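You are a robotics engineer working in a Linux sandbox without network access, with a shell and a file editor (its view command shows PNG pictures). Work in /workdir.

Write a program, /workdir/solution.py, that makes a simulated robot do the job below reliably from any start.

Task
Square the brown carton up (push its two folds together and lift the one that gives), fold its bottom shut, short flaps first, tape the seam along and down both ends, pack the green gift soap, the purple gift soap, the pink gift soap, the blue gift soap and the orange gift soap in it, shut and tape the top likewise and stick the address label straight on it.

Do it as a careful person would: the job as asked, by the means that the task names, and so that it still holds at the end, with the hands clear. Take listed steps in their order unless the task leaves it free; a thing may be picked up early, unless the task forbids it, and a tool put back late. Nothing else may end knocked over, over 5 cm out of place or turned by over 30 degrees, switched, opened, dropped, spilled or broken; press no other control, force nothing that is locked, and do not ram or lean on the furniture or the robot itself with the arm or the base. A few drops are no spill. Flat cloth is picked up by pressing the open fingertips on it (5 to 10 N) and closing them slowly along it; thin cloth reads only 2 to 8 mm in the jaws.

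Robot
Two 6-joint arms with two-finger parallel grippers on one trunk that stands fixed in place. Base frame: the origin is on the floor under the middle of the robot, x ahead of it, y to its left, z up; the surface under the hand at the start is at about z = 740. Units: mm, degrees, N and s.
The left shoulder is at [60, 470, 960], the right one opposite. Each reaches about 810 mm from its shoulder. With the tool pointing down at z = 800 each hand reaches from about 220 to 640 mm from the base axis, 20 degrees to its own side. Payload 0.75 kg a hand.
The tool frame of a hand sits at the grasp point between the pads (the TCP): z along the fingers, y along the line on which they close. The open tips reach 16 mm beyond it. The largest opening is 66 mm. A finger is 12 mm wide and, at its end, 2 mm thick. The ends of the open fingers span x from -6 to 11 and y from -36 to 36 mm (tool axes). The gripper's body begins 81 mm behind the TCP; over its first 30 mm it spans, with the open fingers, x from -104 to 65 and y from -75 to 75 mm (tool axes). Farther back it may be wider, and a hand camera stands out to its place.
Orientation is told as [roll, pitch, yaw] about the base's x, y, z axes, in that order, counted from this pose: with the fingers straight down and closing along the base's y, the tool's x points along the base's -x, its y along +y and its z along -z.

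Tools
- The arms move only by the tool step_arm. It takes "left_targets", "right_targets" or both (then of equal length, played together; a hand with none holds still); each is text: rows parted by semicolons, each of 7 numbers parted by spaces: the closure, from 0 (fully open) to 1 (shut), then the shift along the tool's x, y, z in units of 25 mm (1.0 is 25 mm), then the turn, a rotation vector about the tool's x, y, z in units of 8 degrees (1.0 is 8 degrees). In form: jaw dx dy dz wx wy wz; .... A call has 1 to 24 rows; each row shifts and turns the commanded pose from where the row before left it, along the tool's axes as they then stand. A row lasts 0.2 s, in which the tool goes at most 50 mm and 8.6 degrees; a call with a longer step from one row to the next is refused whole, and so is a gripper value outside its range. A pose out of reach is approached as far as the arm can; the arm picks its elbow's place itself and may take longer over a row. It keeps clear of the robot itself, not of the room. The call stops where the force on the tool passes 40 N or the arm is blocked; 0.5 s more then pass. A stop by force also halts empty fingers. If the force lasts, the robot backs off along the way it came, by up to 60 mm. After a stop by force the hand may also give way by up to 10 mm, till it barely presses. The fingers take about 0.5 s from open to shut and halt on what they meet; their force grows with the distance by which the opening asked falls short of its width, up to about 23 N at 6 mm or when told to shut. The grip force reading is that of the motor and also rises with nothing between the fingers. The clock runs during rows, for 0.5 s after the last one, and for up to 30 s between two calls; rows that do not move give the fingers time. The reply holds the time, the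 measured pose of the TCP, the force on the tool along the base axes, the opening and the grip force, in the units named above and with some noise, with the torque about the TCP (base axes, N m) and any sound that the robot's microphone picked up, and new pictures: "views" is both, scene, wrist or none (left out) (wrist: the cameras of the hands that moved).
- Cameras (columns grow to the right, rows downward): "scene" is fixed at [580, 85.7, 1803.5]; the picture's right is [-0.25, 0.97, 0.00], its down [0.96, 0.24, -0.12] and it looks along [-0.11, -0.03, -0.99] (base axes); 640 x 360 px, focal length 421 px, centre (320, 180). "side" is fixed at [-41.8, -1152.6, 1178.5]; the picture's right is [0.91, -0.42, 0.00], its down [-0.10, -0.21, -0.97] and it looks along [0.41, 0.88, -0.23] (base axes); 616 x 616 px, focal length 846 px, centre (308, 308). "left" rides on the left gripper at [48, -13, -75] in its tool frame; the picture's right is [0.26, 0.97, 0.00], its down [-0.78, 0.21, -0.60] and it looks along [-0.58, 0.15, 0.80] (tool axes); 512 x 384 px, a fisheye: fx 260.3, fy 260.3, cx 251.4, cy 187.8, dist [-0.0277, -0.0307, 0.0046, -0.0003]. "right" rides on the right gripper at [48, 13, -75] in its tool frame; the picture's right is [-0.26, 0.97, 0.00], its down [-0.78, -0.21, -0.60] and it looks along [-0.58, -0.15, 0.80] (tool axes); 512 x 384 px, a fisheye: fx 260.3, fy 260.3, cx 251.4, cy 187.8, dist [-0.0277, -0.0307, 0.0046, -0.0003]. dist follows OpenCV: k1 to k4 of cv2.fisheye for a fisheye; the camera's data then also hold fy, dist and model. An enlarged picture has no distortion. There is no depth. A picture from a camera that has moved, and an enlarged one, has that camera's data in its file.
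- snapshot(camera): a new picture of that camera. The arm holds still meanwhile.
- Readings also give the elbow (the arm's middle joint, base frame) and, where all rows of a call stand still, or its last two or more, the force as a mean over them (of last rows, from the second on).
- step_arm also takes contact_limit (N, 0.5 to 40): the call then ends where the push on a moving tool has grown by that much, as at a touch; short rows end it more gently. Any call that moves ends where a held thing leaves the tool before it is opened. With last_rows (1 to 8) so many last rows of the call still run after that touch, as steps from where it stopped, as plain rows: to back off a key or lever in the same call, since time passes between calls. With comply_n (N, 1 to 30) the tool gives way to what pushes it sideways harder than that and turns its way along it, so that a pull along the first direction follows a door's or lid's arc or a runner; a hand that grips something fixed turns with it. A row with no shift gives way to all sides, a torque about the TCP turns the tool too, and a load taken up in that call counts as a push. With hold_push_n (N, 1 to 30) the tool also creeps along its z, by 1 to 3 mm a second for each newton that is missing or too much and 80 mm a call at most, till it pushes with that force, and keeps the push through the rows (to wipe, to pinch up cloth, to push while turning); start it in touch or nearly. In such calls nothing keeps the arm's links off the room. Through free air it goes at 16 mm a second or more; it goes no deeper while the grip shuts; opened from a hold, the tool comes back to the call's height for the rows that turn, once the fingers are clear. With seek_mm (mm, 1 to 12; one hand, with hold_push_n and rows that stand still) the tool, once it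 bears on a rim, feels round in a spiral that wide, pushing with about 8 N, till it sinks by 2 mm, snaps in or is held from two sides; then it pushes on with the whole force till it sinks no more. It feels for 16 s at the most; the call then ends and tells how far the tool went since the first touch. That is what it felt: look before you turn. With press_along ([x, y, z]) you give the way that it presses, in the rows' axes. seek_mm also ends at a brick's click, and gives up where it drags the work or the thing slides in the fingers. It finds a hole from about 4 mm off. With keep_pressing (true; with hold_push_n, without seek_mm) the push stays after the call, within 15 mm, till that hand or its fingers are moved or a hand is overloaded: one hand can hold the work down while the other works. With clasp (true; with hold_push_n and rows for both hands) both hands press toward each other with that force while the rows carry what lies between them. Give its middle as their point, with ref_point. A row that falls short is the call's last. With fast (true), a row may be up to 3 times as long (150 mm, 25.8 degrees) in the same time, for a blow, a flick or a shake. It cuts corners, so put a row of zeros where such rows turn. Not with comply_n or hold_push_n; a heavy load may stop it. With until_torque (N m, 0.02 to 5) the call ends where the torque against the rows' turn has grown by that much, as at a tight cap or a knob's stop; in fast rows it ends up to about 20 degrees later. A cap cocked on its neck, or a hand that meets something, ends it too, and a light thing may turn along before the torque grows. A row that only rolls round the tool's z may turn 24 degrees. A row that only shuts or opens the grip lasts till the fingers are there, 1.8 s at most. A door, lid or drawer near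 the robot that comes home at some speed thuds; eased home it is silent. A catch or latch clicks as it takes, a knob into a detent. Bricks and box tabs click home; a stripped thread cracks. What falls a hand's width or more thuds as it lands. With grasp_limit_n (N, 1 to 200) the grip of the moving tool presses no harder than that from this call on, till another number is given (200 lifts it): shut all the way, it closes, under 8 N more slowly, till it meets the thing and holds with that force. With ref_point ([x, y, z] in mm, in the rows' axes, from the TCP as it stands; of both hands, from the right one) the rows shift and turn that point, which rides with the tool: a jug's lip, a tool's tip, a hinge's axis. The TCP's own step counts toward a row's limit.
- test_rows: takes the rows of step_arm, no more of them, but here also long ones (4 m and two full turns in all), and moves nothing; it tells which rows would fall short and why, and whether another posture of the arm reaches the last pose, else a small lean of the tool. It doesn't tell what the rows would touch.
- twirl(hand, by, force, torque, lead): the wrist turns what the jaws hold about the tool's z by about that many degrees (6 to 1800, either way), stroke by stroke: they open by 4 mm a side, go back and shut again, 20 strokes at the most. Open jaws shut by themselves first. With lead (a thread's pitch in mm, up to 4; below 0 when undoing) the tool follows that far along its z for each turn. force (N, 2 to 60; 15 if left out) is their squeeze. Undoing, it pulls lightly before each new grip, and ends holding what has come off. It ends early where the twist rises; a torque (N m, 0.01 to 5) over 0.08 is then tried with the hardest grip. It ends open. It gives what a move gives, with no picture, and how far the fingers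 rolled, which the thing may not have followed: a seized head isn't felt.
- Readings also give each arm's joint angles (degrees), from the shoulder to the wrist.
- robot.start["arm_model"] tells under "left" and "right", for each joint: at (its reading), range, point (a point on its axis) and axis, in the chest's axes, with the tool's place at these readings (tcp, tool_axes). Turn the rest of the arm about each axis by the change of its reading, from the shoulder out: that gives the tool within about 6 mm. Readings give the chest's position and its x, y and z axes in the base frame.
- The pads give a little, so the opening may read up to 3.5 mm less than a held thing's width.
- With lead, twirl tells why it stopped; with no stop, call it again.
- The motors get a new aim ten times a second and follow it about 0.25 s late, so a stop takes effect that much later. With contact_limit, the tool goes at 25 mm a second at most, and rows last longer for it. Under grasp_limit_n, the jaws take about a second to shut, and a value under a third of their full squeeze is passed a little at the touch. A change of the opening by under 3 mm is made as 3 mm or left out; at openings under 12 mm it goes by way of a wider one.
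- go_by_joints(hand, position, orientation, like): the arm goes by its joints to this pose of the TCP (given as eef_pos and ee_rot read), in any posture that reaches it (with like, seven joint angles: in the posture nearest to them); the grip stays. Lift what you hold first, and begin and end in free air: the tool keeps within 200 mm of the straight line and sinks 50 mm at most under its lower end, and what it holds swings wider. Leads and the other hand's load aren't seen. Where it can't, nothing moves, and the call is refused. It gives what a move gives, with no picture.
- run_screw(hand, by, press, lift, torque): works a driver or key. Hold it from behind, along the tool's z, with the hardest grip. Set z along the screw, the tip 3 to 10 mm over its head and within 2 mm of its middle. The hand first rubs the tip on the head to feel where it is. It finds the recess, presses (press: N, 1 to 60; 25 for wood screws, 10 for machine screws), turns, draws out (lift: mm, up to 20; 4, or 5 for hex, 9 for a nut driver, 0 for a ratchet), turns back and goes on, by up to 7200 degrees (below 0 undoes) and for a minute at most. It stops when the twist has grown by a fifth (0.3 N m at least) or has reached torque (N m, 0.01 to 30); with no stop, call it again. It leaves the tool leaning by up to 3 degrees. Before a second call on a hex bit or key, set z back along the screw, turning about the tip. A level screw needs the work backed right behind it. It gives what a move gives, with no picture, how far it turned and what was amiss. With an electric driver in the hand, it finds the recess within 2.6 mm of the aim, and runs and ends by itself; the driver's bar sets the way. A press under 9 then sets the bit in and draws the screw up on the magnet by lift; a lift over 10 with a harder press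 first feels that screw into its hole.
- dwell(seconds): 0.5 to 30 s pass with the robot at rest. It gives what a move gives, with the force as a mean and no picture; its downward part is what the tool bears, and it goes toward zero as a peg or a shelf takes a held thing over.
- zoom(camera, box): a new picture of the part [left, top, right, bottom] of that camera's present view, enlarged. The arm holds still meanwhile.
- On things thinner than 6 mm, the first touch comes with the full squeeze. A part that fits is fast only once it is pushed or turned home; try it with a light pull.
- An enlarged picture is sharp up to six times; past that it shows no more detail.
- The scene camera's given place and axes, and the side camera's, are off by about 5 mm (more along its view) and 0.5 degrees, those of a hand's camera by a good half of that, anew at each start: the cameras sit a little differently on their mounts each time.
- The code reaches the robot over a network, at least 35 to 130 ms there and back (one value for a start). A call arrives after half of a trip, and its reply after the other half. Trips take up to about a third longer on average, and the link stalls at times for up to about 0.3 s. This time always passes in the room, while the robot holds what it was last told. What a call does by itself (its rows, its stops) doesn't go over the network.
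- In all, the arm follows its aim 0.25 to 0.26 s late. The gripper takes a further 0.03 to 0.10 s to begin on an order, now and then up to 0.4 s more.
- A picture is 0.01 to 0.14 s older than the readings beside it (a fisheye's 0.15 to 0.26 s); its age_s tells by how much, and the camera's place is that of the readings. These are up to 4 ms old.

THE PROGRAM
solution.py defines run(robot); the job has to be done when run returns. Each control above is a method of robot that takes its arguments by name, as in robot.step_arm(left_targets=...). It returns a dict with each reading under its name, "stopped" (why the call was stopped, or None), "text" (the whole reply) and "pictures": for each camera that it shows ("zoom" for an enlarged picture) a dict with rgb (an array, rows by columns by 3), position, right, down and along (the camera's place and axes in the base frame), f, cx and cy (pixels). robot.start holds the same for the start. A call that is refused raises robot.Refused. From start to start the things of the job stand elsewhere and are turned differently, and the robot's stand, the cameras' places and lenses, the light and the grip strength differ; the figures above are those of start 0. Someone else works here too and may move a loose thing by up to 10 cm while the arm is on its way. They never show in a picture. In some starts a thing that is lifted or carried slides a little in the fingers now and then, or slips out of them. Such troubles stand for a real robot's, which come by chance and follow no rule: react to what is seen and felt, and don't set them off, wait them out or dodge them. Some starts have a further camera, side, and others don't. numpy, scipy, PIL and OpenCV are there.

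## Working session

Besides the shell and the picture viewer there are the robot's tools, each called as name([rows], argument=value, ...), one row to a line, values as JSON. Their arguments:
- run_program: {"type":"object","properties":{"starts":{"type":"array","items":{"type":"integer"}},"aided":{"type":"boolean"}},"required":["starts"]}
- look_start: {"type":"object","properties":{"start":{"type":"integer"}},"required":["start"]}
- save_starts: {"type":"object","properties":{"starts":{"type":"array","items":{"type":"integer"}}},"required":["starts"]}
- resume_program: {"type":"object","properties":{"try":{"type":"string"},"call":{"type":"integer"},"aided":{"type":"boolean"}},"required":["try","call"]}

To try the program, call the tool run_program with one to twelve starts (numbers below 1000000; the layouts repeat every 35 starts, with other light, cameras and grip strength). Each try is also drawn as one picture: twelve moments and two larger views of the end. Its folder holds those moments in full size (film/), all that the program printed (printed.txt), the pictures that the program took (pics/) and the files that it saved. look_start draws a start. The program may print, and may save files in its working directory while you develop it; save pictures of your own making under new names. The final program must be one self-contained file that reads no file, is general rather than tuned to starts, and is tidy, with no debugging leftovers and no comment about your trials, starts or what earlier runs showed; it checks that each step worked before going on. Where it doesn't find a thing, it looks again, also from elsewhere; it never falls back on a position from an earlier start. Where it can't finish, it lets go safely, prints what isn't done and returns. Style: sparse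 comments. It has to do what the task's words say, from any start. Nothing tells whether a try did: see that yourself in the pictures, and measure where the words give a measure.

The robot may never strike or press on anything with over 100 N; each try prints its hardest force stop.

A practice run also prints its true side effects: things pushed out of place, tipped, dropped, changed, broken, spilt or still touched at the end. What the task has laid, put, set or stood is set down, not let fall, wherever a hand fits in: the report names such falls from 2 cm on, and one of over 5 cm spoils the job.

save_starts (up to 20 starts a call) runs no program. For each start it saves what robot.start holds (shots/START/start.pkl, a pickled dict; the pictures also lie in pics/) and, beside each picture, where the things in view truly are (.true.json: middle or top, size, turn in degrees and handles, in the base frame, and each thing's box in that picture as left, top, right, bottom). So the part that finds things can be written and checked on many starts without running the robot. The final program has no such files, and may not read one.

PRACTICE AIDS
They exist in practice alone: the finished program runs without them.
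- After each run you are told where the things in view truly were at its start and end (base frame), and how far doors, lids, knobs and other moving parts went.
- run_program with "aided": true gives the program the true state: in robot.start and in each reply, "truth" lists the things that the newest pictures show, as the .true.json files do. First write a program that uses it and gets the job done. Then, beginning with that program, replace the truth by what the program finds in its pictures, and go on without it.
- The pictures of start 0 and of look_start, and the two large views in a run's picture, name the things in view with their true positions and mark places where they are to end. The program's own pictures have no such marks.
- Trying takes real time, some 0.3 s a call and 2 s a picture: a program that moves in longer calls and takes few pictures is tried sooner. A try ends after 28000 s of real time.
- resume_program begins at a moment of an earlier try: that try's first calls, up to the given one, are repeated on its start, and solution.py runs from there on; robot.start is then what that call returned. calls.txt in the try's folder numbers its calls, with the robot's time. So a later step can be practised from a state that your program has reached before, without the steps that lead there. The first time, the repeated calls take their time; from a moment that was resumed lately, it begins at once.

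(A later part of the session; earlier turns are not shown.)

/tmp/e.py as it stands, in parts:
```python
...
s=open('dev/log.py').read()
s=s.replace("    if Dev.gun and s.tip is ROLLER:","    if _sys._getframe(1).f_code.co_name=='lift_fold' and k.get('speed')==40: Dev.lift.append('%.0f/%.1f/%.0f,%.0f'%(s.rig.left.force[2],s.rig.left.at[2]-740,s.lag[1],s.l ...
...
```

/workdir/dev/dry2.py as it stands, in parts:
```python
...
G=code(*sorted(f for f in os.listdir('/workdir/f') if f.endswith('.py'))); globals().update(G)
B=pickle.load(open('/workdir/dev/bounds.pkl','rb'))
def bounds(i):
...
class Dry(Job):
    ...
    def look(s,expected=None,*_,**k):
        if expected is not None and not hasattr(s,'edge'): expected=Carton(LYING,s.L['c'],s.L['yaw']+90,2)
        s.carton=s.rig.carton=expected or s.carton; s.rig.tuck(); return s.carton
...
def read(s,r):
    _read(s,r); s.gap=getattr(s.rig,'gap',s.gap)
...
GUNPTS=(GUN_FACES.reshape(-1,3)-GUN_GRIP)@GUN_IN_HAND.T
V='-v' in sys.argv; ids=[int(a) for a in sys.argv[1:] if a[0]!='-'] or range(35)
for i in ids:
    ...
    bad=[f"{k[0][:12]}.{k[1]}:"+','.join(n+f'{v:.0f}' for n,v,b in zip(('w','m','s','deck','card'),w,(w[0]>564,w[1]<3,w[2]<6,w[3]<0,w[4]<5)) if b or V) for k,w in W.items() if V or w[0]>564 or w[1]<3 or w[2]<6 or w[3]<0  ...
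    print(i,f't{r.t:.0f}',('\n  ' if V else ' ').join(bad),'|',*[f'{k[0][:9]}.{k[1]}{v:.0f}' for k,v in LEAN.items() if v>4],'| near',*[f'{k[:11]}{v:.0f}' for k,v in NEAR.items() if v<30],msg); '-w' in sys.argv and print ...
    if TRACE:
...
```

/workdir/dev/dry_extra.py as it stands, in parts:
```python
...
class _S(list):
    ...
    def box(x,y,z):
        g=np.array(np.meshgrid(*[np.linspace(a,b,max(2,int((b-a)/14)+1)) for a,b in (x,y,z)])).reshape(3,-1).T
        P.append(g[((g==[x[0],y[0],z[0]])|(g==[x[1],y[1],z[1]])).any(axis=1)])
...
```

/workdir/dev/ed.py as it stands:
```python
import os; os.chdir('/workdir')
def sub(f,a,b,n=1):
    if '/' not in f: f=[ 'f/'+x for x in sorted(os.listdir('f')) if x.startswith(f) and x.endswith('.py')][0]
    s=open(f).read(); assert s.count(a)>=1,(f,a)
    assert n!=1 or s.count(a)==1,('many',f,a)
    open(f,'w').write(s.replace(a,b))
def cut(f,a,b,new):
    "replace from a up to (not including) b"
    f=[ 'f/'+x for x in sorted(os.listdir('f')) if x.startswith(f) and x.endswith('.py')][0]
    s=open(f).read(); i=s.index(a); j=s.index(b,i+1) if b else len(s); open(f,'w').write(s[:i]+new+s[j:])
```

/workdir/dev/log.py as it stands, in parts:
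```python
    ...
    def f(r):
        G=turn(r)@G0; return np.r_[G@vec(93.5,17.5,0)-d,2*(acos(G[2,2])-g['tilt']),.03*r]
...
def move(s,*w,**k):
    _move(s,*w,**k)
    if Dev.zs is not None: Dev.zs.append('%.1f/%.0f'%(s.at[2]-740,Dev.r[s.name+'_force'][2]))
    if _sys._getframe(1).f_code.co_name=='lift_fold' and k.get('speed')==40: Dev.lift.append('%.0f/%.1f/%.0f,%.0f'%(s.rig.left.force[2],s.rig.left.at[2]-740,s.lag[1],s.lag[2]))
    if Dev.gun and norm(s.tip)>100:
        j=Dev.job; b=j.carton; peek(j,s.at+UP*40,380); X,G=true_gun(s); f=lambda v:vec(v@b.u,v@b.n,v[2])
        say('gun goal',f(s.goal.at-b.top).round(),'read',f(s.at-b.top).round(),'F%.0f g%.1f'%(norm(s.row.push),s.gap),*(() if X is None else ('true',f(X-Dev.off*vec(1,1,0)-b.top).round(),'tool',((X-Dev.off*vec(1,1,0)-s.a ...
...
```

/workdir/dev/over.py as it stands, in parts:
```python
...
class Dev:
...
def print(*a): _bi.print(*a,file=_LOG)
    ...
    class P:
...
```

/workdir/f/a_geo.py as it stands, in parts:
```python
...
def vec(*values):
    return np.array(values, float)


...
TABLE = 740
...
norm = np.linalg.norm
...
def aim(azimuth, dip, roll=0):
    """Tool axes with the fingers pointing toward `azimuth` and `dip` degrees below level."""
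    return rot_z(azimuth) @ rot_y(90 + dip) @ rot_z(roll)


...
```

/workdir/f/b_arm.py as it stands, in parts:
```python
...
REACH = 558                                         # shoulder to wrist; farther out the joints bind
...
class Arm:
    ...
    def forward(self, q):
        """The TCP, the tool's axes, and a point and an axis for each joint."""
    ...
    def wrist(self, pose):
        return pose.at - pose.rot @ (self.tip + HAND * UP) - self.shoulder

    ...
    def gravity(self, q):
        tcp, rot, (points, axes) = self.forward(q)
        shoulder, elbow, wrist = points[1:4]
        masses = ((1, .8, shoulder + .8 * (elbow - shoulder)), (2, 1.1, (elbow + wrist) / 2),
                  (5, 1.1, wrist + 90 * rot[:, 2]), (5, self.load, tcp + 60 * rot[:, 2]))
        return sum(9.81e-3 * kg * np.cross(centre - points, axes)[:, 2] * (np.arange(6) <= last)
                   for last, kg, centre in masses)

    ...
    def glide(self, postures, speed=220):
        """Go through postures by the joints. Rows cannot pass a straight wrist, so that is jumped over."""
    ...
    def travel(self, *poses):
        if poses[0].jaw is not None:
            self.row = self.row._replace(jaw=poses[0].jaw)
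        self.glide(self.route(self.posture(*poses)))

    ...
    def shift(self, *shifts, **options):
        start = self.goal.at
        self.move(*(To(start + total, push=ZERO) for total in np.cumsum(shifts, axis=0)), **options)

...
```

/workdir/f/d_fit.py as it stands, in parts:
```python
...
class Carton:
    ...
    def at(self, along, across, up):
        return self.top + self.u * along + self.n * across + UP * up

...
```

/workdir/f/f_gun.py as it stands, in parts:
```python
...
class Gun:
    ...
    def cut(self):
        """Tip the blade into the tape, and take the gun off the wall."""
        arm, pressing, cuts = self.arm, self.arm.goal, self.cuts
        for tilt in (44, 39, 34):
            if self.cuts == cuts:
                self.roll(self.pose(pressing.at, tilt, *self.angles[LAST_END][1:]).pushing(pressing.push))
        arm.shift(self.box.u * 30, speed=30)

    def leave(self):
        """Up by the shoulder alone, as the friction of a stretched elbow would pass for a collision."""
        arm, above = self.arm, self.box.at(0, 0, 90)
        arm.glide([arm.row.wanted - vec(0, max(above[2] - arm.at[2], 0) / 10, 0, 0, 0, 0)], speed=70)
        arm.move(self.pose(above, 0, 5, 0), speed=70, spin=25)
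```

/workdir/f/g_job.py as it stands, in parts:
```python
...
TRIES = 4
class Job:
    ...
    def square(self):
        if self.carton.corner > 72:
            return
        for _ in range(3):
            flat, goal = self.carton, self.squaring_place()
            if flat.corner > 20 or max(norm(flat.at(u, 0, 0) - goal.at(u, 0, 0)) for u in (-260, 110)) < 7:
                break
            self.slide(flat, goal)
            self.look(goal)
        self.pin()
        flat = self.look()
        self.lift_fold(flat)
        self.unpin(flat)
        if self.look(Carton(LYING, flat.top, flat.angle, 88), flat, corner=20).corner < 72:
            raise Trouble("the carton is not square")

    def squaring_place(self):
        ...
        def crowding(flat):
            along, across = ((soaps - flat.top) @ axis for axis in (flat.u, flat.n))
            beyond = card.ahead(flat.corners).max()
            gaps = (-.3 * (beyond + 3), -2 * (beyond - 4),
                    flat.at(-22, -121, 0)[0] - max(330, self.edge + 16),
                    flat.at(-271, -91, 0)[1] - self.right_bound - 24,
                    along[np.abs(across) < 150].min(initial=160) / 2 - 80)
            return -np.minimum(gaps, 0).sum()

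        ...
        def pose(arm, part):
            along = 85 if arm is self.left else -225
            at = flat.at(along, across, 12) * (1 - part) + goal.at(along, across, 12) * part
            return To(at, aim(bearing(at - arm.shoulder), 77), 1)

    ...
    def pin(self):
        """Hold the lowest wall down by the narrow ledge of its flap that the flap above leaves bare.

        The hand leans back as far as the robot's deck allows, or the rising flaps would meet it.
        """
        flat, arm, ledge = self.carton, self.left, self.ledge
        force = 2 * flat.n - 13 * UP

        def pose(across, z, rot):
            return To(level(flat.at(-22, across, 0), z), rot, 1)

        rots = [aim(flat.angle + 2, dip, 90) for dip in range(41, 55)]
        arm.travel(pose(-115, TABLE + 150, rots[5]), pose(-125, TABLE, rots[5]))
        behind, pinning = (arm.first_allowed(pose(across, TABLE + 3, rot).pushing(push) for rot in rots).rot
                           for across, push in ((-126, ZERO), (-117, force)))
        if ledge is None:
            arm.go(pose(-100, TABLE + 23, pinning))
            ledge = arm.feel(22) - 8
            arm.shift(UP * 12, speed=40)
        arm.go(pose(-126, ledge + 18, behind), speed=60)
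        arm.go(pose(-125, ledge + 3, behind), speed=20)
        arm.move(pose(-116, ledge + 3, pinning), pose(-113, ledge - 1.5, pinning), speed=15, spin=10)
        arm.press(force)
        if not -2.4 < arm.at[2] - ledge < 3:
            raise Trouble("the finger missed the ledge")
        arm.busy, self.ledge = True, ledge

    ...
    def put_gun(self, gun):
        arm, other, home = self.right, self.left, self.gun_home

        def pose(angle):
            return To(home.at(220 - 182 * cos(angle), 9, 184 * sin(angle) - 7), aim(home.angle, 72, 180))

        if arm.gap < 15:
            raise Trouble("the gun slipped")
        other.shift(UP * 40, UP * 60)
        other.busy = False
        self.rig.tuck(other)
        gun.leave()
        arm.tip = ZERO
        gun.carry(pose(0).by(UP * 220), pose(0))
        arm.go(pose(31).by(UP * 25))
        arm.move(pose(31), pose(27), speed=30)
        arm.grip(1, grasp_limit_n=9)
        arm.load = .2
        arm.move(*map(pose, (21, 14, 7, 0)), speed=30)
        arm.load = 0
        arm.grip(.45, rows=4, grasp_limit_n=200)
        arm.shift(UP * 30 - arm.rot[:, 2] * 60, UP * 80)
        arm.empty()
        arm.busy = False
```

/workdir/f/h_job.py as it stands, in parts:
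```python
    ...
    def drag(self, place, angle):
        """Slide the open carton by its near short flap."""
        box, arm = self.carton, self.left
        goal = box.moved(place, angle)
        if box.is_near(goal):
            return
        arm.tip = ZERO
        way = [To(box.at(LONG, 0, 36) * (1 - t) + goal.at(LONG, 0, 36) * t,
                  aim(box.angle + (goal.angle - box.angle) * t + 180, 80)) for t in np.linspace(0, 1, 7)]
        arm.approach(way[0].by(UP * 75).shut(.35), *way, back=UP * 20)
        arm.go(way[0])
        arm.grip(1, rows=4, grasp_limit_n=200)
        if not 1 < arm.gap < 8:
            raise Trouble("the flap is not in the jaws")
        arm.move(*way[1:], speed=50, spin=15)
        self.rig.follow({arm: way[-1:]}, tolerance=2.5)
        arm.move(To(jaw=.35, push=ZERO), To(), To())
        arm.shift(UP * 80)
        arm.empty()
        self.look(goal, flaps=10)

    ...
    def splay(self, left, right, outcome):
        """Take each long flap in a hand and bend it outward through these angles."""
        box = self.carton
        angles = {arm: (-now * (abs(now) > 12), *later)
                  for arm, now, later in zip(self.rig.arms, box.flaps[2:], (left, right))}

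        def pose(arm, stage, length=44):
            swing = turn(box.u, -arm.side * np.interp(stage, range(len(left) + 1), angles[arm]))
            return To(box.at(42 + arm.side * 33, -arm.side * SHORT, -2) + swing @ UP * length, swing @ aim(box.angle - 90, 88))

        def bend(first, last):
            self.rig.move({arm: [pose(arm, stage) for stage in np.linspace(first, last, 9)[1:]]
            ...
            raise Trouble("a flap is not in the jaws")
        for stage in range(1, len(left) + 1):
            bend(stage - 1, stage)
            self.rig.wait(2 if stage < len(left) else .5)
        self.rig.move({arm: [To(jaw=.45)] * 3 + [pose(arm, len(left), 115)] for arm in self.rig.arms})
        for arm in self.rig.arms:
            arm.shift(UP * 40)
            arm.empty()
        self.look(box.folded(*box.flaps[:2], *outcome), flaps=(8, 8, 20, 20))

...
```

```bash
cd /workdir && python3 - <<'E'
import sys; sys.path.insert(0,'/workdir/dev')
from ed import *
sub('g','''        rots = [aim(flat.angle + 2, dip, 90) for dip in range(41, 55)]
        arm.travel(pose(-115, TABLE + 150, rots[5]), pose(-125, TABLE, rots[5]))
''','''        rots = [aim(flat.angle + azimuth, dip, 90) for dip in range(41, 55) for azimuth in (6, 12, 18)]
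        rots = [rot for rot in rots if norm(arm.wrist(pose(-117, TABLE, rot))) < REACH] or rots
        arm.travel(*(pose(across, TABLE + up, aim(flat.angle + 8, 46, 90)) for across, up in ((-115, 150), (-125, 0))))
''')
sub('g',"-2 * (beyond - 4)","-2 * (beyond - 9)")
sub('h',"angles = {arm: (-now * (abs(now) > 12), *later)","angles = {arm: (-now if abs(now) > 12 else 7, *later)")
sub('h',"flaps=(8, 8, 20, 20))","flaps=5)")
sub('h',"self.look(goal, flaps=10)","self.look(goal)")
sub('f',"        arm.shift(self.box.u * 30, speed=30)\n","        arm.glide([arm.row.wanted + vec(3.5, 0, 0, 0, 0, 0)], speed=35)\n")
cut('f',"    def leave(self):",None,'''    def leave(self):
        """Up by shoulder and elbow together; else a stretched arm's friction passes for a collision."""
        arm, above = self.arm, self.box.at(0, 0, 90)
        arm.glide([arm.row.wanted - max(above[2] - arm.at[2], 0) * vec(0, .09, .015, 0, 0, 0)], speed=70)
        arm.move(self.pose(above, 0, 5, 0), speed=70, spin=25)


''')
sub('g','''        gun.leave()
''','''        for _ in range(TRIES):
            with suppress(Trouble):
                gun.leave()
                break
''')
E
cat > dev/t_fric.py <<'E'
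"predicted friction reading along the dry run: python3 t_fric.py layouts"
import sys,re
src=open('/workdir/dev/dry2.py').read()
src=src.replace("V='-v' in sys.argv;","""
PEAK={}
_rows=Arm.rows
def rows(s,steps):
    R=_rows(s,steps)
    if sys._getframe(1).f_code.co_name=='first_allowed': return R
    for row in R:
        q=row.wanted; w=s.gravity(q); tau=np.radians((vec(.13,.29,.2,.18,.24,.13)+vec(0,.055,.045,0,0,0)*np.abs(w))*row.slack)*vec(77,477,409,18,67,19)
        _,_,(P,A)=s.forward(q); J=np.cross(A[:3],P[3]-P[:3])/1000; F=norm(np.linalg.solve(J,tau[:3])+row.push)
        k=s.name[0]+':'+'/'.join([f.name for f in traceback.extract_stack()[-12:-1] if f.name not in ('g','move','play','call','<lambda>','<module>','rows','go','trim','shift','glide','roll')][-2:])
        PEAK[k]=max(PEAK.get(k,0),F)
    return R
Arm.rows=rows
V='-v' in sys.argv;""")
src=src.replace("    print(i,f't{r.t:.0f}',","    print(i,msg,*[f'{k}={v:.0f}' for k,v in sorted(PEAK.items(),key=lambda x:-x[1])[:7]]); PEAK.clear(); continue\n    print(i,f't{r.t:.0f}',")
exec(src)
E
cd dev; export OMP_NUM_THREADS=1; (python3 t_fric.py 19 33 > /tmp/a1 2>&1 &  python3 t_fric.py 7 29 > /tmp/a2 2>&1; wait; cat /tmp/a1 /tmp/a2)
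```

```text
19  r:stroke/land=73 r:run_tape/stroke=70 r:land/lift=70 r:bring/carry=70 r:run_tape/bring=70 r:run_tape/over_last_edge=69 r:run_tape/over_first_edge=68
33  r:survey/tuck=135 r:stroke/land=73 r:land/lift=70 r:bring/carry=70 r:run_tape/bring=70 r:run_tape/over_last_edge=70 r:run_tape/stroke=70
7  r:survey/tuck=80 r:stroke/land=72 r:bring/carry=69 r:land/lift=69 r:run_tape/bring=69 r:run_tape/over_last_edge=69 r:run_tape/stroke=68
29  r:run_tape/over_first_edge=67 r:run_tape/over_last_edge=66 r:land/lift=66 r:run_tape/bring=66 r:bring/carry=65 r:stroke/land=64 l:fold_short_flaps/follow=60
```

```bash
cd /workdir && ls && wc -l f/*.py && cat dev/all.sh && cat mk3.sh
```

```text
__pycache__
bak
camfit.py
dev
dry.py
f
hist.py
idfit.py
last.sh
lib1.py
mk.sh
mk2.sh
mk3.sh
mont.py
pics
rect.py
rect2.py
runs
shots
side.sh
solution.py
src
start0
t1.py
t10.py
t2.py
t3.py
t4.py
t5.py
t6.py
t7.py
t8.py
t9.py
tab.py
tab2.py
v
  142 f/a_geo.py
  419 f/b_arm.py
  153 f/c_pic.py
  159 f/d_fit.py
  109 f/e_see.py
  179 f/f_gun.py
  418 f/g_job.py
  330 f/h_job.py
   14 f/i_run.py
 1923 total
#!/bin/bash
cd /workdir/dev; export OMP_NUM_THREADS=1
python3 dry2.py $(seq 0 17) > /tmp/d1.txt 2>&1 & python3 dry2.py $(seq 18 34) > /tmp/d2.txt 2>&1; wait; cat /tmp/d1.txt /tmp/d2.txt | cut -c1-260
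#!/bin/bash
# mk3.sh 'args of drive'
cd /workdir; cat f/*.py dev/over.py dev/log.py $2 > solution.py; printf "\ndef run(robot): drive(robot,$1)\n" >> solution.py; python3 -m py_compile solution.py
```

```bash
cd /workdir && cat f/a_geo.py f/b_arm.py
```

```text
"""Square up a flat carton, shut and tape its bottom, pack five soaps, shut and tape its top, label it.

Units are mm, degrees, N and s. Places are those that the scene camera sees; each arm is tied to them
by showing that camera its fingertips.
"""
import re
from contextlib import suppress
from itertools import product, zip_longest
from typing import NamedTuple

import cv2
import numpy as np
from scipy.optimize import least_squares, linear_sum_assignment
from scipy.spatial.transform import Rotation


class Trouble(Exception):
    """A step did not go as planned."""


# ---------------------------------------------------------------------------------------- geometry

def vec(*values):
    return np.array(values, float)


ZERO, UP = vec(0, 0, 0), vec(0, 0, 1)
TABLE = 740
FINGERS_DOWN = np.diag([-1.0, 1.0, -1.0])
norm = np.linalg.norm


def sin(angle):
    return np.sin(np.radians(angle))


def cos(angle):
    return np.cos(np.radians(angle))


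def tan(angle):
    return np.tan(np.radians(angle))


def atan(y, x):
    return np.degrees(np.arctan2(y, x))


def acos(value):
    return np.degrees(np.arccos(np.clip(value, -1, 1)))


def wrap(angle, period=360):
    return (angle + period / 2) % period - period / 2


def unit(vector):
    return vector / norm(vector)


def bearing(vector):
    return atan(vector[1], vector[0])


def heading(angle):
    return vec(cos(angle), sin(angle), 0)


def level(point, z):
    return vec(point[0], point[1], z)


def rot_y(angle):
    c, s = cos(angle), sin(angle)
    return np.array([[c, 0, s], [0, 1, 0], [-s, 0, c]])


def rot_z(angle):
    c, s = cos(angle), sin(angle)
    return np.array([[c, -s, 0], [s, c, 0], [0, 0, 1]])


def turn(axis, angle=1):
    return Rotation.from_rotvec(np.radians(axis * angle)).as_matrix()


def turn_between(first, second):
    return np.degrees(Rotation.from_matrix(first.T @ second).as_rotvec())


def aim(azimuth, dip, roll=0):
    """Tool axes with the fingers pointing toward `azimuth` and `dip` degrees below level."""
    return rot_z(azimuth) @ rot_y(90 + dip) @ rot_z(roll)


def frame(fingers, closing):
    z = unit(fingers)
    y = unit(closing - z * (closing @ z))
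    return np.column_stack([np.cross(y, z), y, z])


class Thing(NamedTuple):
    """Something that lies level, and the bearing of its length."""
    middle: np.ndarray
    angle: float

    def at(self, along, across, up=0):
        return self.middle + rot_z(self.angle) @ vec(along, across, up)

    def carrying(self, pose, goal):
        """Where a pose gets to that rides along as the thing is moved to `goal`."""
        twist = rot_z(wrap(goal.angle - self.angle, 180))
        return pose._replace(at=goal.middle + twist @ (pose.at - self.middle), rot=twist @ pose.rot)

    def ahead(self, points):
        return (points - self.middle) @ heading(self.angle)


class To(NamedTuple):
    """A waypoint of a hand's working point; what is None stays as it is."""
    at: np.ndarray = None
    rot: np.ndarray = None
    jaw: float = None
    push: np.ndarray = None

    def by(self, shift):
        return self._replace(at=self.at + shift)

    def pushing(self, force):
        return self._replace(push=force)

    def shut(self, jaw=1):
        return self._replace(jaw=jaw)

    def then(self, way):
        return To(*(old if new is None else new for old, new in zip(self, way)))

    def toward(self, end, part):
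        return To(self.at + (end.at - self.at) * part, self.rot @ turn(turn_between(self.rot, end.rot), part),
                  end.jaw, self.push + (end.push - self.push) * part)


# -------------------------------------------------------------------------------------------- arms

JOINT_RANGE = np.array([[-175, 175], [-104, 70], [2, 178], [-175, 175], [-105, 126], [-175, 175]], float)
STIFFNESS = vec(77, 477, 409, 18, 67, 19)           # N m / rad
SAG = vec(0, .11, .1, .6, .35, 0)                   # degrees / N m
STICTION = vec(.13, .29, .2, .18, .24, .13)         # degrees
STICTION_LOADED = vec(0, .055, .045, 0, 0, 0)       # degrees / N m
UPPER_ARM, FOREARM, HAND = vec(60, 0, 300), 300, 199.7
REACH = 558                                         # shoulder to wrist; farther out the joints bind
TIP = vec(0, 0, 16)
HAND_OUTLINE = np.array([(x, side * y, z) for side in (-1, 1) for x, y, z in (
    (0, 36, 16), (25, 75, -73), (-25, 75, -73), (25, 75, -98), (-25, 75, -98), (65, 25, -70),
    (-110, 25, -96), (-110, 25, -138), (-45, 35, -200), *((36, 35, -back) for back in range(125, 201, 15)))], float)
CLUTTER_TOP = 850


class Row(NamedTuple):
    """Joint angles that are wanted, and those that must be ordered to get them from soft joints."""
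    wanted: np.ndarray
    ordered: np.ndarray
    jaw: float
    push: np.ndarray
    slack: np.ndarray


def margin(q):
    return np.minimum(q - JOINT_RANGE[:, 0], JOINT_RANGE[:, 1] - q).min()


class Arm:
    def __init__(self, rig, name):
        self.rig, self.name = rig, name
        self.side = 1 if name == "right" else -1
        self.shoulder = vec(60, -470 * self.side, 960)
        self.zero = np.zeros(6)     # how far the joints truly stand from their readings
        self.bias = np.zeros(6)
        self.busy = False
        self.empty()
        self.read(rig.robot.start)
        self.rest(0)

    def empty(self):
        self.tip, self.load, self.held = TIP, 0, np.zeros((0, 3))

    def pose(self, q):
        tcp, rot, _ = self.forward(q)
        return To(tcp + rot @ self.tip, rot, self.row.jaw, self.row.push)

    @property
    def at(self):
        return self.pose(self.q).at

    @property
    def rot(self):
        return self.pose(self.q).rot

    @property
    def goal(self):
        return self.pose(self.row.wanted)

    @property
    def lag(self):
        return self.goal.at - self.at

    def read(self, reply):
        rot = Rotation.from_euler("xyz", reply[self.name + "_ee_rot"], True).as_matrix() @ FINGERS_DOWN
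        self.gap, self.force = reply[self.name + "_finger_gap"], reply[self.name + "_force"]
        self.q = np.delete(vec(*reply[self.name + "_joint angles"]), 2)
        for q in self.inverse(To(reply[self.name + "_eef_pos"] + rot @ self.tip, rot)):
            finer = wrap(q + self.zero)
            if abs(finer[4]) > 8 and np.abs(finer - self.q).max() < 5:
                self.q = finer

    def rest(self, jaw):
        self.row, self.synced = Row(self.q, self.q, jaw, ZERO, np.zeros(6)), False

    def forward(self, q):
        """The TCP, the tool's axes, and a point and an axis for each joint."""
        s, q = self.side, q + self.zero
        waist = rot_z(s * q[0])
        forearm = waist @ rot_y(q[1] + q[2])
        rolled = forearm @ rot_z(s * q[3])
        rot = rolled @ rot_y(q[4]) @ rot_z(s * q[5])
        shoulder = self.shoulder
        elbow = shoulder + waist @ rot_y(q[1]) @ UPPER_ARM
        wrist = elbow + FOREARM * forearm[:, 2]
        points = np.array([shoulder, shoulder, elbow, wrist, wrist, wrist])
        axes = np.array([s * UP, waist[:, 1], waist[:, 1], s * forearm[:, 2], rolled[:, 1], s * rot[:, 2]])
        return wrist + HAND * rot[:, 2], rot, (points, axes)

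    def wrist(self, pose):
        return pose.at - pose.rot @ (self.tip + HAND * UP) - self.shoulder

    def eased(self, pose):
        """The pose, with the hand leant back about its working point as far as the arm's reach asks."""
        wrist, point = self.wrist(pose), pose.at - self.shoulder
        if norm(wrist) <= REACH:
            return pose
        hand, distance = norm(point - wrist), norm(point)
        lean = (acos(unit(point - wrist) @ unit(point))
                - acos((hand ** 2 + distance ** 2 - REACH ** 2) / (2 * hand * distance)))
        return pose._replace(rot=turn(unit(np.cross(wrist, point)), -min(lean, 35)) @ pose.rot)

    def inverse(self, pose):
        """The joint angles for a pose, with the wrist bent either way."""
        wrist, upper, crank = self.wrist(pose), norm(UPPER_ARM), atan(UPPER_ARM[0], UPPER_ARM[2])
        span = norm(wrist)
        if span > upper + FOREARM - 1:
            return []
        waist = bearing(wrist)
        lean = acos(wrist[2] / span) - acos((upper ** 2 + span ** 2 - FOREARM ** 2) / (2 * upper * span))
        bend = acos((span ** 2 - upper ** 2 - FOREARM ** 2) / (2 * upper * FOREARM))
        w = (rot_z(waist) @ rot_y(lean + bend)).T @ pose.rot
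        return [wrap(vec(self.side * waist, lean - crank, bend + crank, self.side * atan(s * w[1, 2], s * w[0, 2]),
                         s * acos(w[2, 2]), self.side * atan(s * w[2, 1], -s * w[2, 0])) - self.zero) for s in (1, -1)]

    def track(self, poses, q):
        """Joint angles along poses, going on from q without regard to the joints' ranges."""
        path = []
        for pose in poses:
            steps = [wrap(other - q) for other in self.inverse(self.eased(pose))]
            if not steps:
                raise Trouble(f"the {self.name} hand cannot reach {pose.at.round()}")
            q = q + min(steps, key=lambda step: np.abs(step).max())
            path.append(q)

    def postures(self, poses):
        """For each way to bend the wrist: its least margin along poses, and its angles at the first."""
        poses = [pose.pushing(ZERO) for pose in poses]
        fine = poses[:1] + [a.toward(b, t) for a, b in zip(poses, poses[1:]) for t in (.25, .5, .75, 1)]
        if any(not self.inverse(self.eased(pose)) for pose in fine):
            return []
        paths = [self.track(fine, q) for q in self.inverse(self.eased(poses[0]))]
        return [(min(min(margin(q), 2 * abs(q[4])) for q in path), path[0]) for path in paths]

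    def jacobian(self, q):
        tcp, rot, (points, axes) = self.forward(q)
        return np.cross(axes, tcp + rot @ self.tip - points).T / 1000

    def gravity(self, q):
        tcp, rot, (points, axes) = self.forward(q)
        shoulder, elbow, wrist = points[1:4]
        masses = ((1, .8, shoulder + .8 * (elbow - shoulder)), (2, 1.1, (elbow + wrist) / 2),
                  (5, 1.1, wrist + 90 * rot[:, 2]), (5, self.load, tcp + 60 * rot[:, 2]))
        return sum(9.81e-3 * kg * np.cross(centre - points, axes)[:, 2] * (np.arange(6) <= last)
                   for last, kg, centre in masses)

    def rows(self, steps):
        """Turn (angles, jaw, push) steps into rows that make up for sag, friction and the push."""
        last, rows = self.row, []
        for q, jaw, push in steps:
            if margin(q) < -8 or np.abs(q - last.wanted).max() > 60:
                raise Trouble(f"the {self.name} wrist cannot turn that way")
            q = np.clip(q, *JOINT_RANGE.T)
            slack, weight = np.clip(last.slack + (q - last.wanted) / .04, -1, 1), self.gravity(q)
            ordered = (q + self.bias - SAG * weight + (STICTION + STICTION_LOADED * np.abs(weight)) * slack
                       + np.degrees(self.jacobian(q).T @ push / STIFFNESS))
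            count = self.count(last.ordered, ordered, 48, 8.4)
            rows += [Row(q, part, jaw, push, slack) for part in np.linspace(last.ordered, ordered, count + 1)[1:]]
            last = rows[-1]
        return rows

    def count(self, first, last, shift, angle):
        """How many rows a move by the joints needs to keep each within a shift and a turn."""
        parts = 1 + int(np.abs(last - first).max() / 10)
        poses = [self.forward(q - self.zero) for q in np.linspace(first, last, parts + 1)]
        return 1 + int(parts * max(max(norm(b[0] - a[0]) / shift, norm(turn_between(a[1], b[1])) / angle)
                                   for a, b in zip(poses, poses[1:])))

    def spell(self, rows):
        poses = [self.forward(row.ordered - self.zero) for row in [self.row] + rows]
        return ";".join(" ".join(f"{value:.5f}" for value in (
            row.jaw, *a[1].T @ (b[0] - a[0]) / 25, *turn_between(a[1], b[1]) / 8))
            for row, a, b in zip(rows, poses, poses[1:]))

    def sweep(self, postures, speed):
        steps, last = [], self.row.wanted
        for q in postures:
            count = max(self.count(last, q, speed * .2, 7.8), int(np.abs(q - last).max() / 14) + 1)
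            steps += [(part, self.row.jaw, ZERO) for part in np.linspace(last, q, count + 1)[1:]]
            last = q
        return steps

    def jump(self, wanted, ordered):
        tcp, rot, _ = self.forward(ordered - self.zero)
        self.rig.call("go_by_joints", hand=self.name, position=tcp.tolist(),
                      orientation=Rotation.from_matrix(rot @ FINGERS_DOWN).as_euler("xyz", True).tolist(),
                      like=np.insert(ordered, 2, 0).tolist())
        self.row, self.synced = self.row._replace(wanted=wanted, ordered=ordered), True

    def sync(self):
        """After a stop the robot's aim is only roughly known, and rows count from it."""
        if not self.synced:
            self.jump(self.row.wanted, self.row.ordered)

    def outline(self, q):
        tcp, rot, _ = self.forward(q)
        return tcp + np.vstack([HAND_OUTLINE, self.held]) @ rot.T

    def first_allowed(self, poses):
        """The first of some near poses that the robot does not find too close to its own deck."""
        for pose in map(self.goal.then, poses):
            row = self.rows([(self.track([pose], self.row.wanted)[0], pose.jaw, pose.push)])[-1]
            if "fall short" not in self.rig.call("test_rows", **{self.name + "_targets": self.spell([row])})["text"]:
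                break
        return pose

    def is_free(self, q):
        points = self.outline(q)
        other = self.rig.left if self is self.rig.right else self.rig.right
        elbow, wrist = other.forward(other.q)[2][0][2:4]
        links = np.vstack([np.linspace(elbow, wrist, 5), other.outline(other.q)])
        return (points[:, 2] > self.rig.floor(points)).all() and norm(points[:, None] - links, axis=2).min() > 55

    def route(self, goal):
        """Postures that lead to `goal`, raised at the shoulder just enough to pass over everything."""
        for lifts in sorted(product(range(0, 73, 8), repeat=2), key=lambda pair: sum(pair) + max(pair) / 2):
            vias = [np.maximum(q - vec(0, lift, 0, 0, 0, 0), np.minimum(q, JOINT_RANGE[:, 0] + 25))
                    for q, lift in zip((self.row.wanted, goal), lifts)]
            if all(map(self.is_free, vias)) and all(map(self.is_free, np.linspace(*vias, 30))):
                return vias + [goal]
        raise Trouble(f"the {self.name} arm has no free way")

    def glide(self, postures, speed=220):
        """Go through postures by the joints. Rows cannot pass a straight wrist, so that is jumped over."""
        self.bias, pending, last = np.zeros(6), [], self.row.wanted
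        self.sync()
        for q in postures:
            if last[4] * q[4] < 0:
                before, after = (last + (q - last) * np.clip((abs(last[4]) + d) / abs(q - last)[4], 0, 1)
                                 for d in (-14, 14))
                self.rig.play({self: self.sweep(pending + [before], speed)})
                self.jump(after, after)
                pending = []
            pending.append(q)
            last = q
        self.rig.play({self: self.sweep(pending, speed)})

    def posture(self, *poses):
        """The joint angles for the first pose that serve the later ones best."""
        choices = [(least, q) for least, q in self.postures(poses) if least > 0]
        if not choices:
            raise Trouble(f"the {self.name} hand cannot reach {poses[0].at.round()} and on")
        return max(choices, key=lambda c: min(c[0], 25) - np.abs(c[1] - self.q).max() / 50 + 4 * (c[1][4] > 0))[1]

    def travel(self, *poses):
        if poses[0].jaw is not None:
            self.row = self.row._replace(jaw=poses[0].jaw)
        self.glide(self.route(self.posture(*poses)))

    def approach(self, start, *later, back=UP * 70):
        self.travel(start.by(back), start, *later)
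        self.go(start)

    def move(self, *way, **options):
        self.rig.move({self: way}, **options)

    def shift(self, *shifts, **options):
        start = self.goal.at
        self.move(*(To(start + total, push=ZERO) for total in np.cumsum(shifts, axis=0)), **options)

    def go(self, *way, **options):
        self.move(*way, **options)
        self.rig.trim(self)

    def grip(self, jaw, rows=3, **options):
        self.rig.play({self: [(self.row.wanted, jaw, self.row.push)] * rows}, **options)

    def lower(self, goal):
        """Go down in short moves, so that what is in the way is noticed before it is pressed hard."""
        start = self.goal
        for part in np.linspace(0, 1, int(norm(goal.at - start.at) / 8) + 2)[1:]:
            height = self.at[2]
            self.move(start.toward(start.then(goal), part), speed=25)
            if self.lag[2] < -4.5 and height - self.at[2] < 3:
                raise Trouble(f"something is in the {self.name} hand's way")

    def feel(self, reach, step=1.5):
        """Creep down until more than the joints' friction holds the hand back; give the height at which it rests."""
        start, forces = self.goal.at, []
        for depth in np.arange(step, reach + 2 * step, step):
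            self.move(To(start - UP * depth), speed=20)
            if len(forces) > 2 and self.force[2] > 1.2 * np.median(forces) + 4:
                return self.at[2]
            forces.append(self.force[2])
        raise Trouble(f"the {self.name} hand felt nothing")

    def press(self, force):
        """Bear on what the hand touches, with every joint's friction taken up the way that it pushes."""
        self.row = self.row._replace(wanted=self.q, slack=np.clip(self.jacobian(self.q).T @ force / .3, -1, 1))
        self.move(To(push=force), To())

    def hold_down(self, pose, force):
        for part in (.6, .8, 1):
            self.move(pose.pushing(-force * part * UP), speed=30)
            if self.force[2] > 26:
                break

    def relax(self):
        self.row = self.row._replace(slack=-self.row.slack)
        self.move(To(push=ZERO), To())

    def let_go(self):
        """Set down what is still held, except the sticky label, and draw back."""
        with suppress(Trouble):
            if self.row.push.any():
                self.relax()
            if self.load:
                self.grip(1)
            if self.load and self.gap > 1:
                self.feel(self.at[2] - TABLE, 4)
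        self.tip, self.load, self.busy = TIP, 0, False
        with suppress(Trouble):
            if self.gap > 1 and not len(self.held):
                self.grip(max(.75 - self.gap / 66, 0), grasp_limit_n=200)
            if self.at[2] < 1000:
                self.shift(-40 * self.rot[:, 2], UP * 80)


class Rig:
    """Both arms, and the room that they have to keep clear of."""

    def __init__(self, robot):
        self.robot, self.sounds = robot, []
        self.left, self.right = self.arms = Arm(self, "left"), Arm(self, "right")
        self.card, self.carton = Thing(vec(540, 0, TABLE), 0), None

    def floor(self, points):
        """How high a travelling hand must stay over these places."""
        floor = np.clip(TABLE + 1.6 * (self.card.ahead(points) + 40), CLUTTER_TOP, 1040)
        if self.carton is not None:
            floor = np.maximum(floor, self.carton.roof(points))
        return floor

    def call(self, tool, **options):
        try:
            reply = getattr(self.robot, tool)(**options)
        except self.robot.Refused as refusal:
            raise Trouble(f"{tool} was refused: {refusal}") from None
        for line in reply["text"].splitlines():
            if line.startswith("heard:"):
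                self.sounds += line[6:].replace(",", " ").split()
        for arm in self.arms if "left_eef_pos" in reply else ():
            arm.read(reply)
            if reply["stopped"]:
                arm.rest(arm.row.jaw)
        if reply["stopped"]:
            raise Trouble(reply["stopped"])
        return reply

    def play(self, paths, **options):
        """A row that falls short ends its call for both hands, so the rows after it are sent again."""
        paths = {arm: arm.rows(steps) for arm, steps in paths.items()}
        done, count = 0, max(map(len, paths.values()))
        while done < count:
            parts = {arm: (rows + rows[-1:] * count)[done:min(done + 24, count)] for arm, rows in paths.items()}
            targets = {arm.name + "_targets": arm.spell(rows) for arm, rows in parts.items()}
            for arm, rows in parts.items():
                arm.row = rows[-1]
            short = re.search(r"the arm can: row (\d+)", self.call("step_arm", views="none", **targets, **options)["text"])
            done += int(short[1]) if short else 24
            for arm, rows in parts.items() if short else ():
                arm.row, arm.synced = rows[int(short[1]) - 1], False

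    def move(self, ways, speed=100, spin=38, **options):
        """Take the hands through their waypoints on straight lines, in step with each other."""
        now, poses = {arm: arm.goal for arm in ways}, {arm: [] for arm in ways}
        for stage in zip_longest(*ways.values(), fillvalue=To()):
            legs = {arm: (now[arm], now[arm].then(way)) for arm, way in zip(ways, stage)}
            count = int(np.ceil(max(max(5 * norm(b.at - a.at) / speed, 5 * norm(turn_between(a.rot, b.rot)) / spin,
                                        norm(b.push - a.push) / 3, 1) for a, b in legs.values())))
            for arm, (start, end) in legs.items():
                poses[arm] += [start.toward(end, (i + 1) / count) for i in range(count)]
                now[arm] = end
        self.play({arm: [(q, pose.jaw, pose.push) for q, pose in zip(arm.track(path, arm.row.wanted), path)]
                   for arm, path in poses.items()}, **options)

    def trim(self, *arms):
        """Work off what is left of the hands' lag in free air."""
        for _ in range(2):
            arms = [arm for arm in arms if norm(arm.lag) > 1]
            for arm in arms:
                error, slack = arm.row.wanted - arm.q, arm.row.slack
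                off = np.abs(error) > .05
                arm.bias = np.clip(arm.bias + .7 * error * off * (np.abs(slack) > .99), -.35, .35)
                arm.row = arm.row._replace(slack=np.where(off, np.sign(error), slack))
            if arms:
                self.move({arm: [To()] * 2 for arm in arms})

    def follow(self, ways, tolerance=5, tries=3, most=12):
        """Like move, against a resistance: the push grows with the lag, up to `most` each way."""
        for stage in zip(*ways.values()):
            for _ in range(tries):
                steps = {}
                for arm, way in zip(ways, stage):
                    jacobian = arm.jacobian(arm.q)
                    give, axes = np.linalg.eigh(1000 * (jacobian / STIFFNESS) @ jacobian.T)
                    push = axes.T @ arm.row.push + .7 * np.minimum(1 / give, 1.2) * (axes.T @ arm.lag)
                    steps[arm] = [way.pushing(axes @ np.clip(push, -most, most))]
                self.move(steps, speed=60)
                if all(norm(arm.lag) < tolerance for arm in ways):
                    break

    def wait(self, seconds):
        self.call("dwell", seconds=seconds)

    def tuck(self, *arms):
        """Fold arms away, out of the scene camera's sight and each other's way."""
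        routes = {}
        for arm in arms or [arm for arm in self.arms if not arm.busy]:
            goal = np.r_[-50, -45, 122, arm.row.wanted[3:]]
            if np.abs(goal - arm.row.wanted).max() > 1:
                arm.sync()
                arm.bias, routes[arm] = np.zeros(6), arm.sweep(arm.route(goal), speed=235)
        if routes:
            self.play(routes)
```

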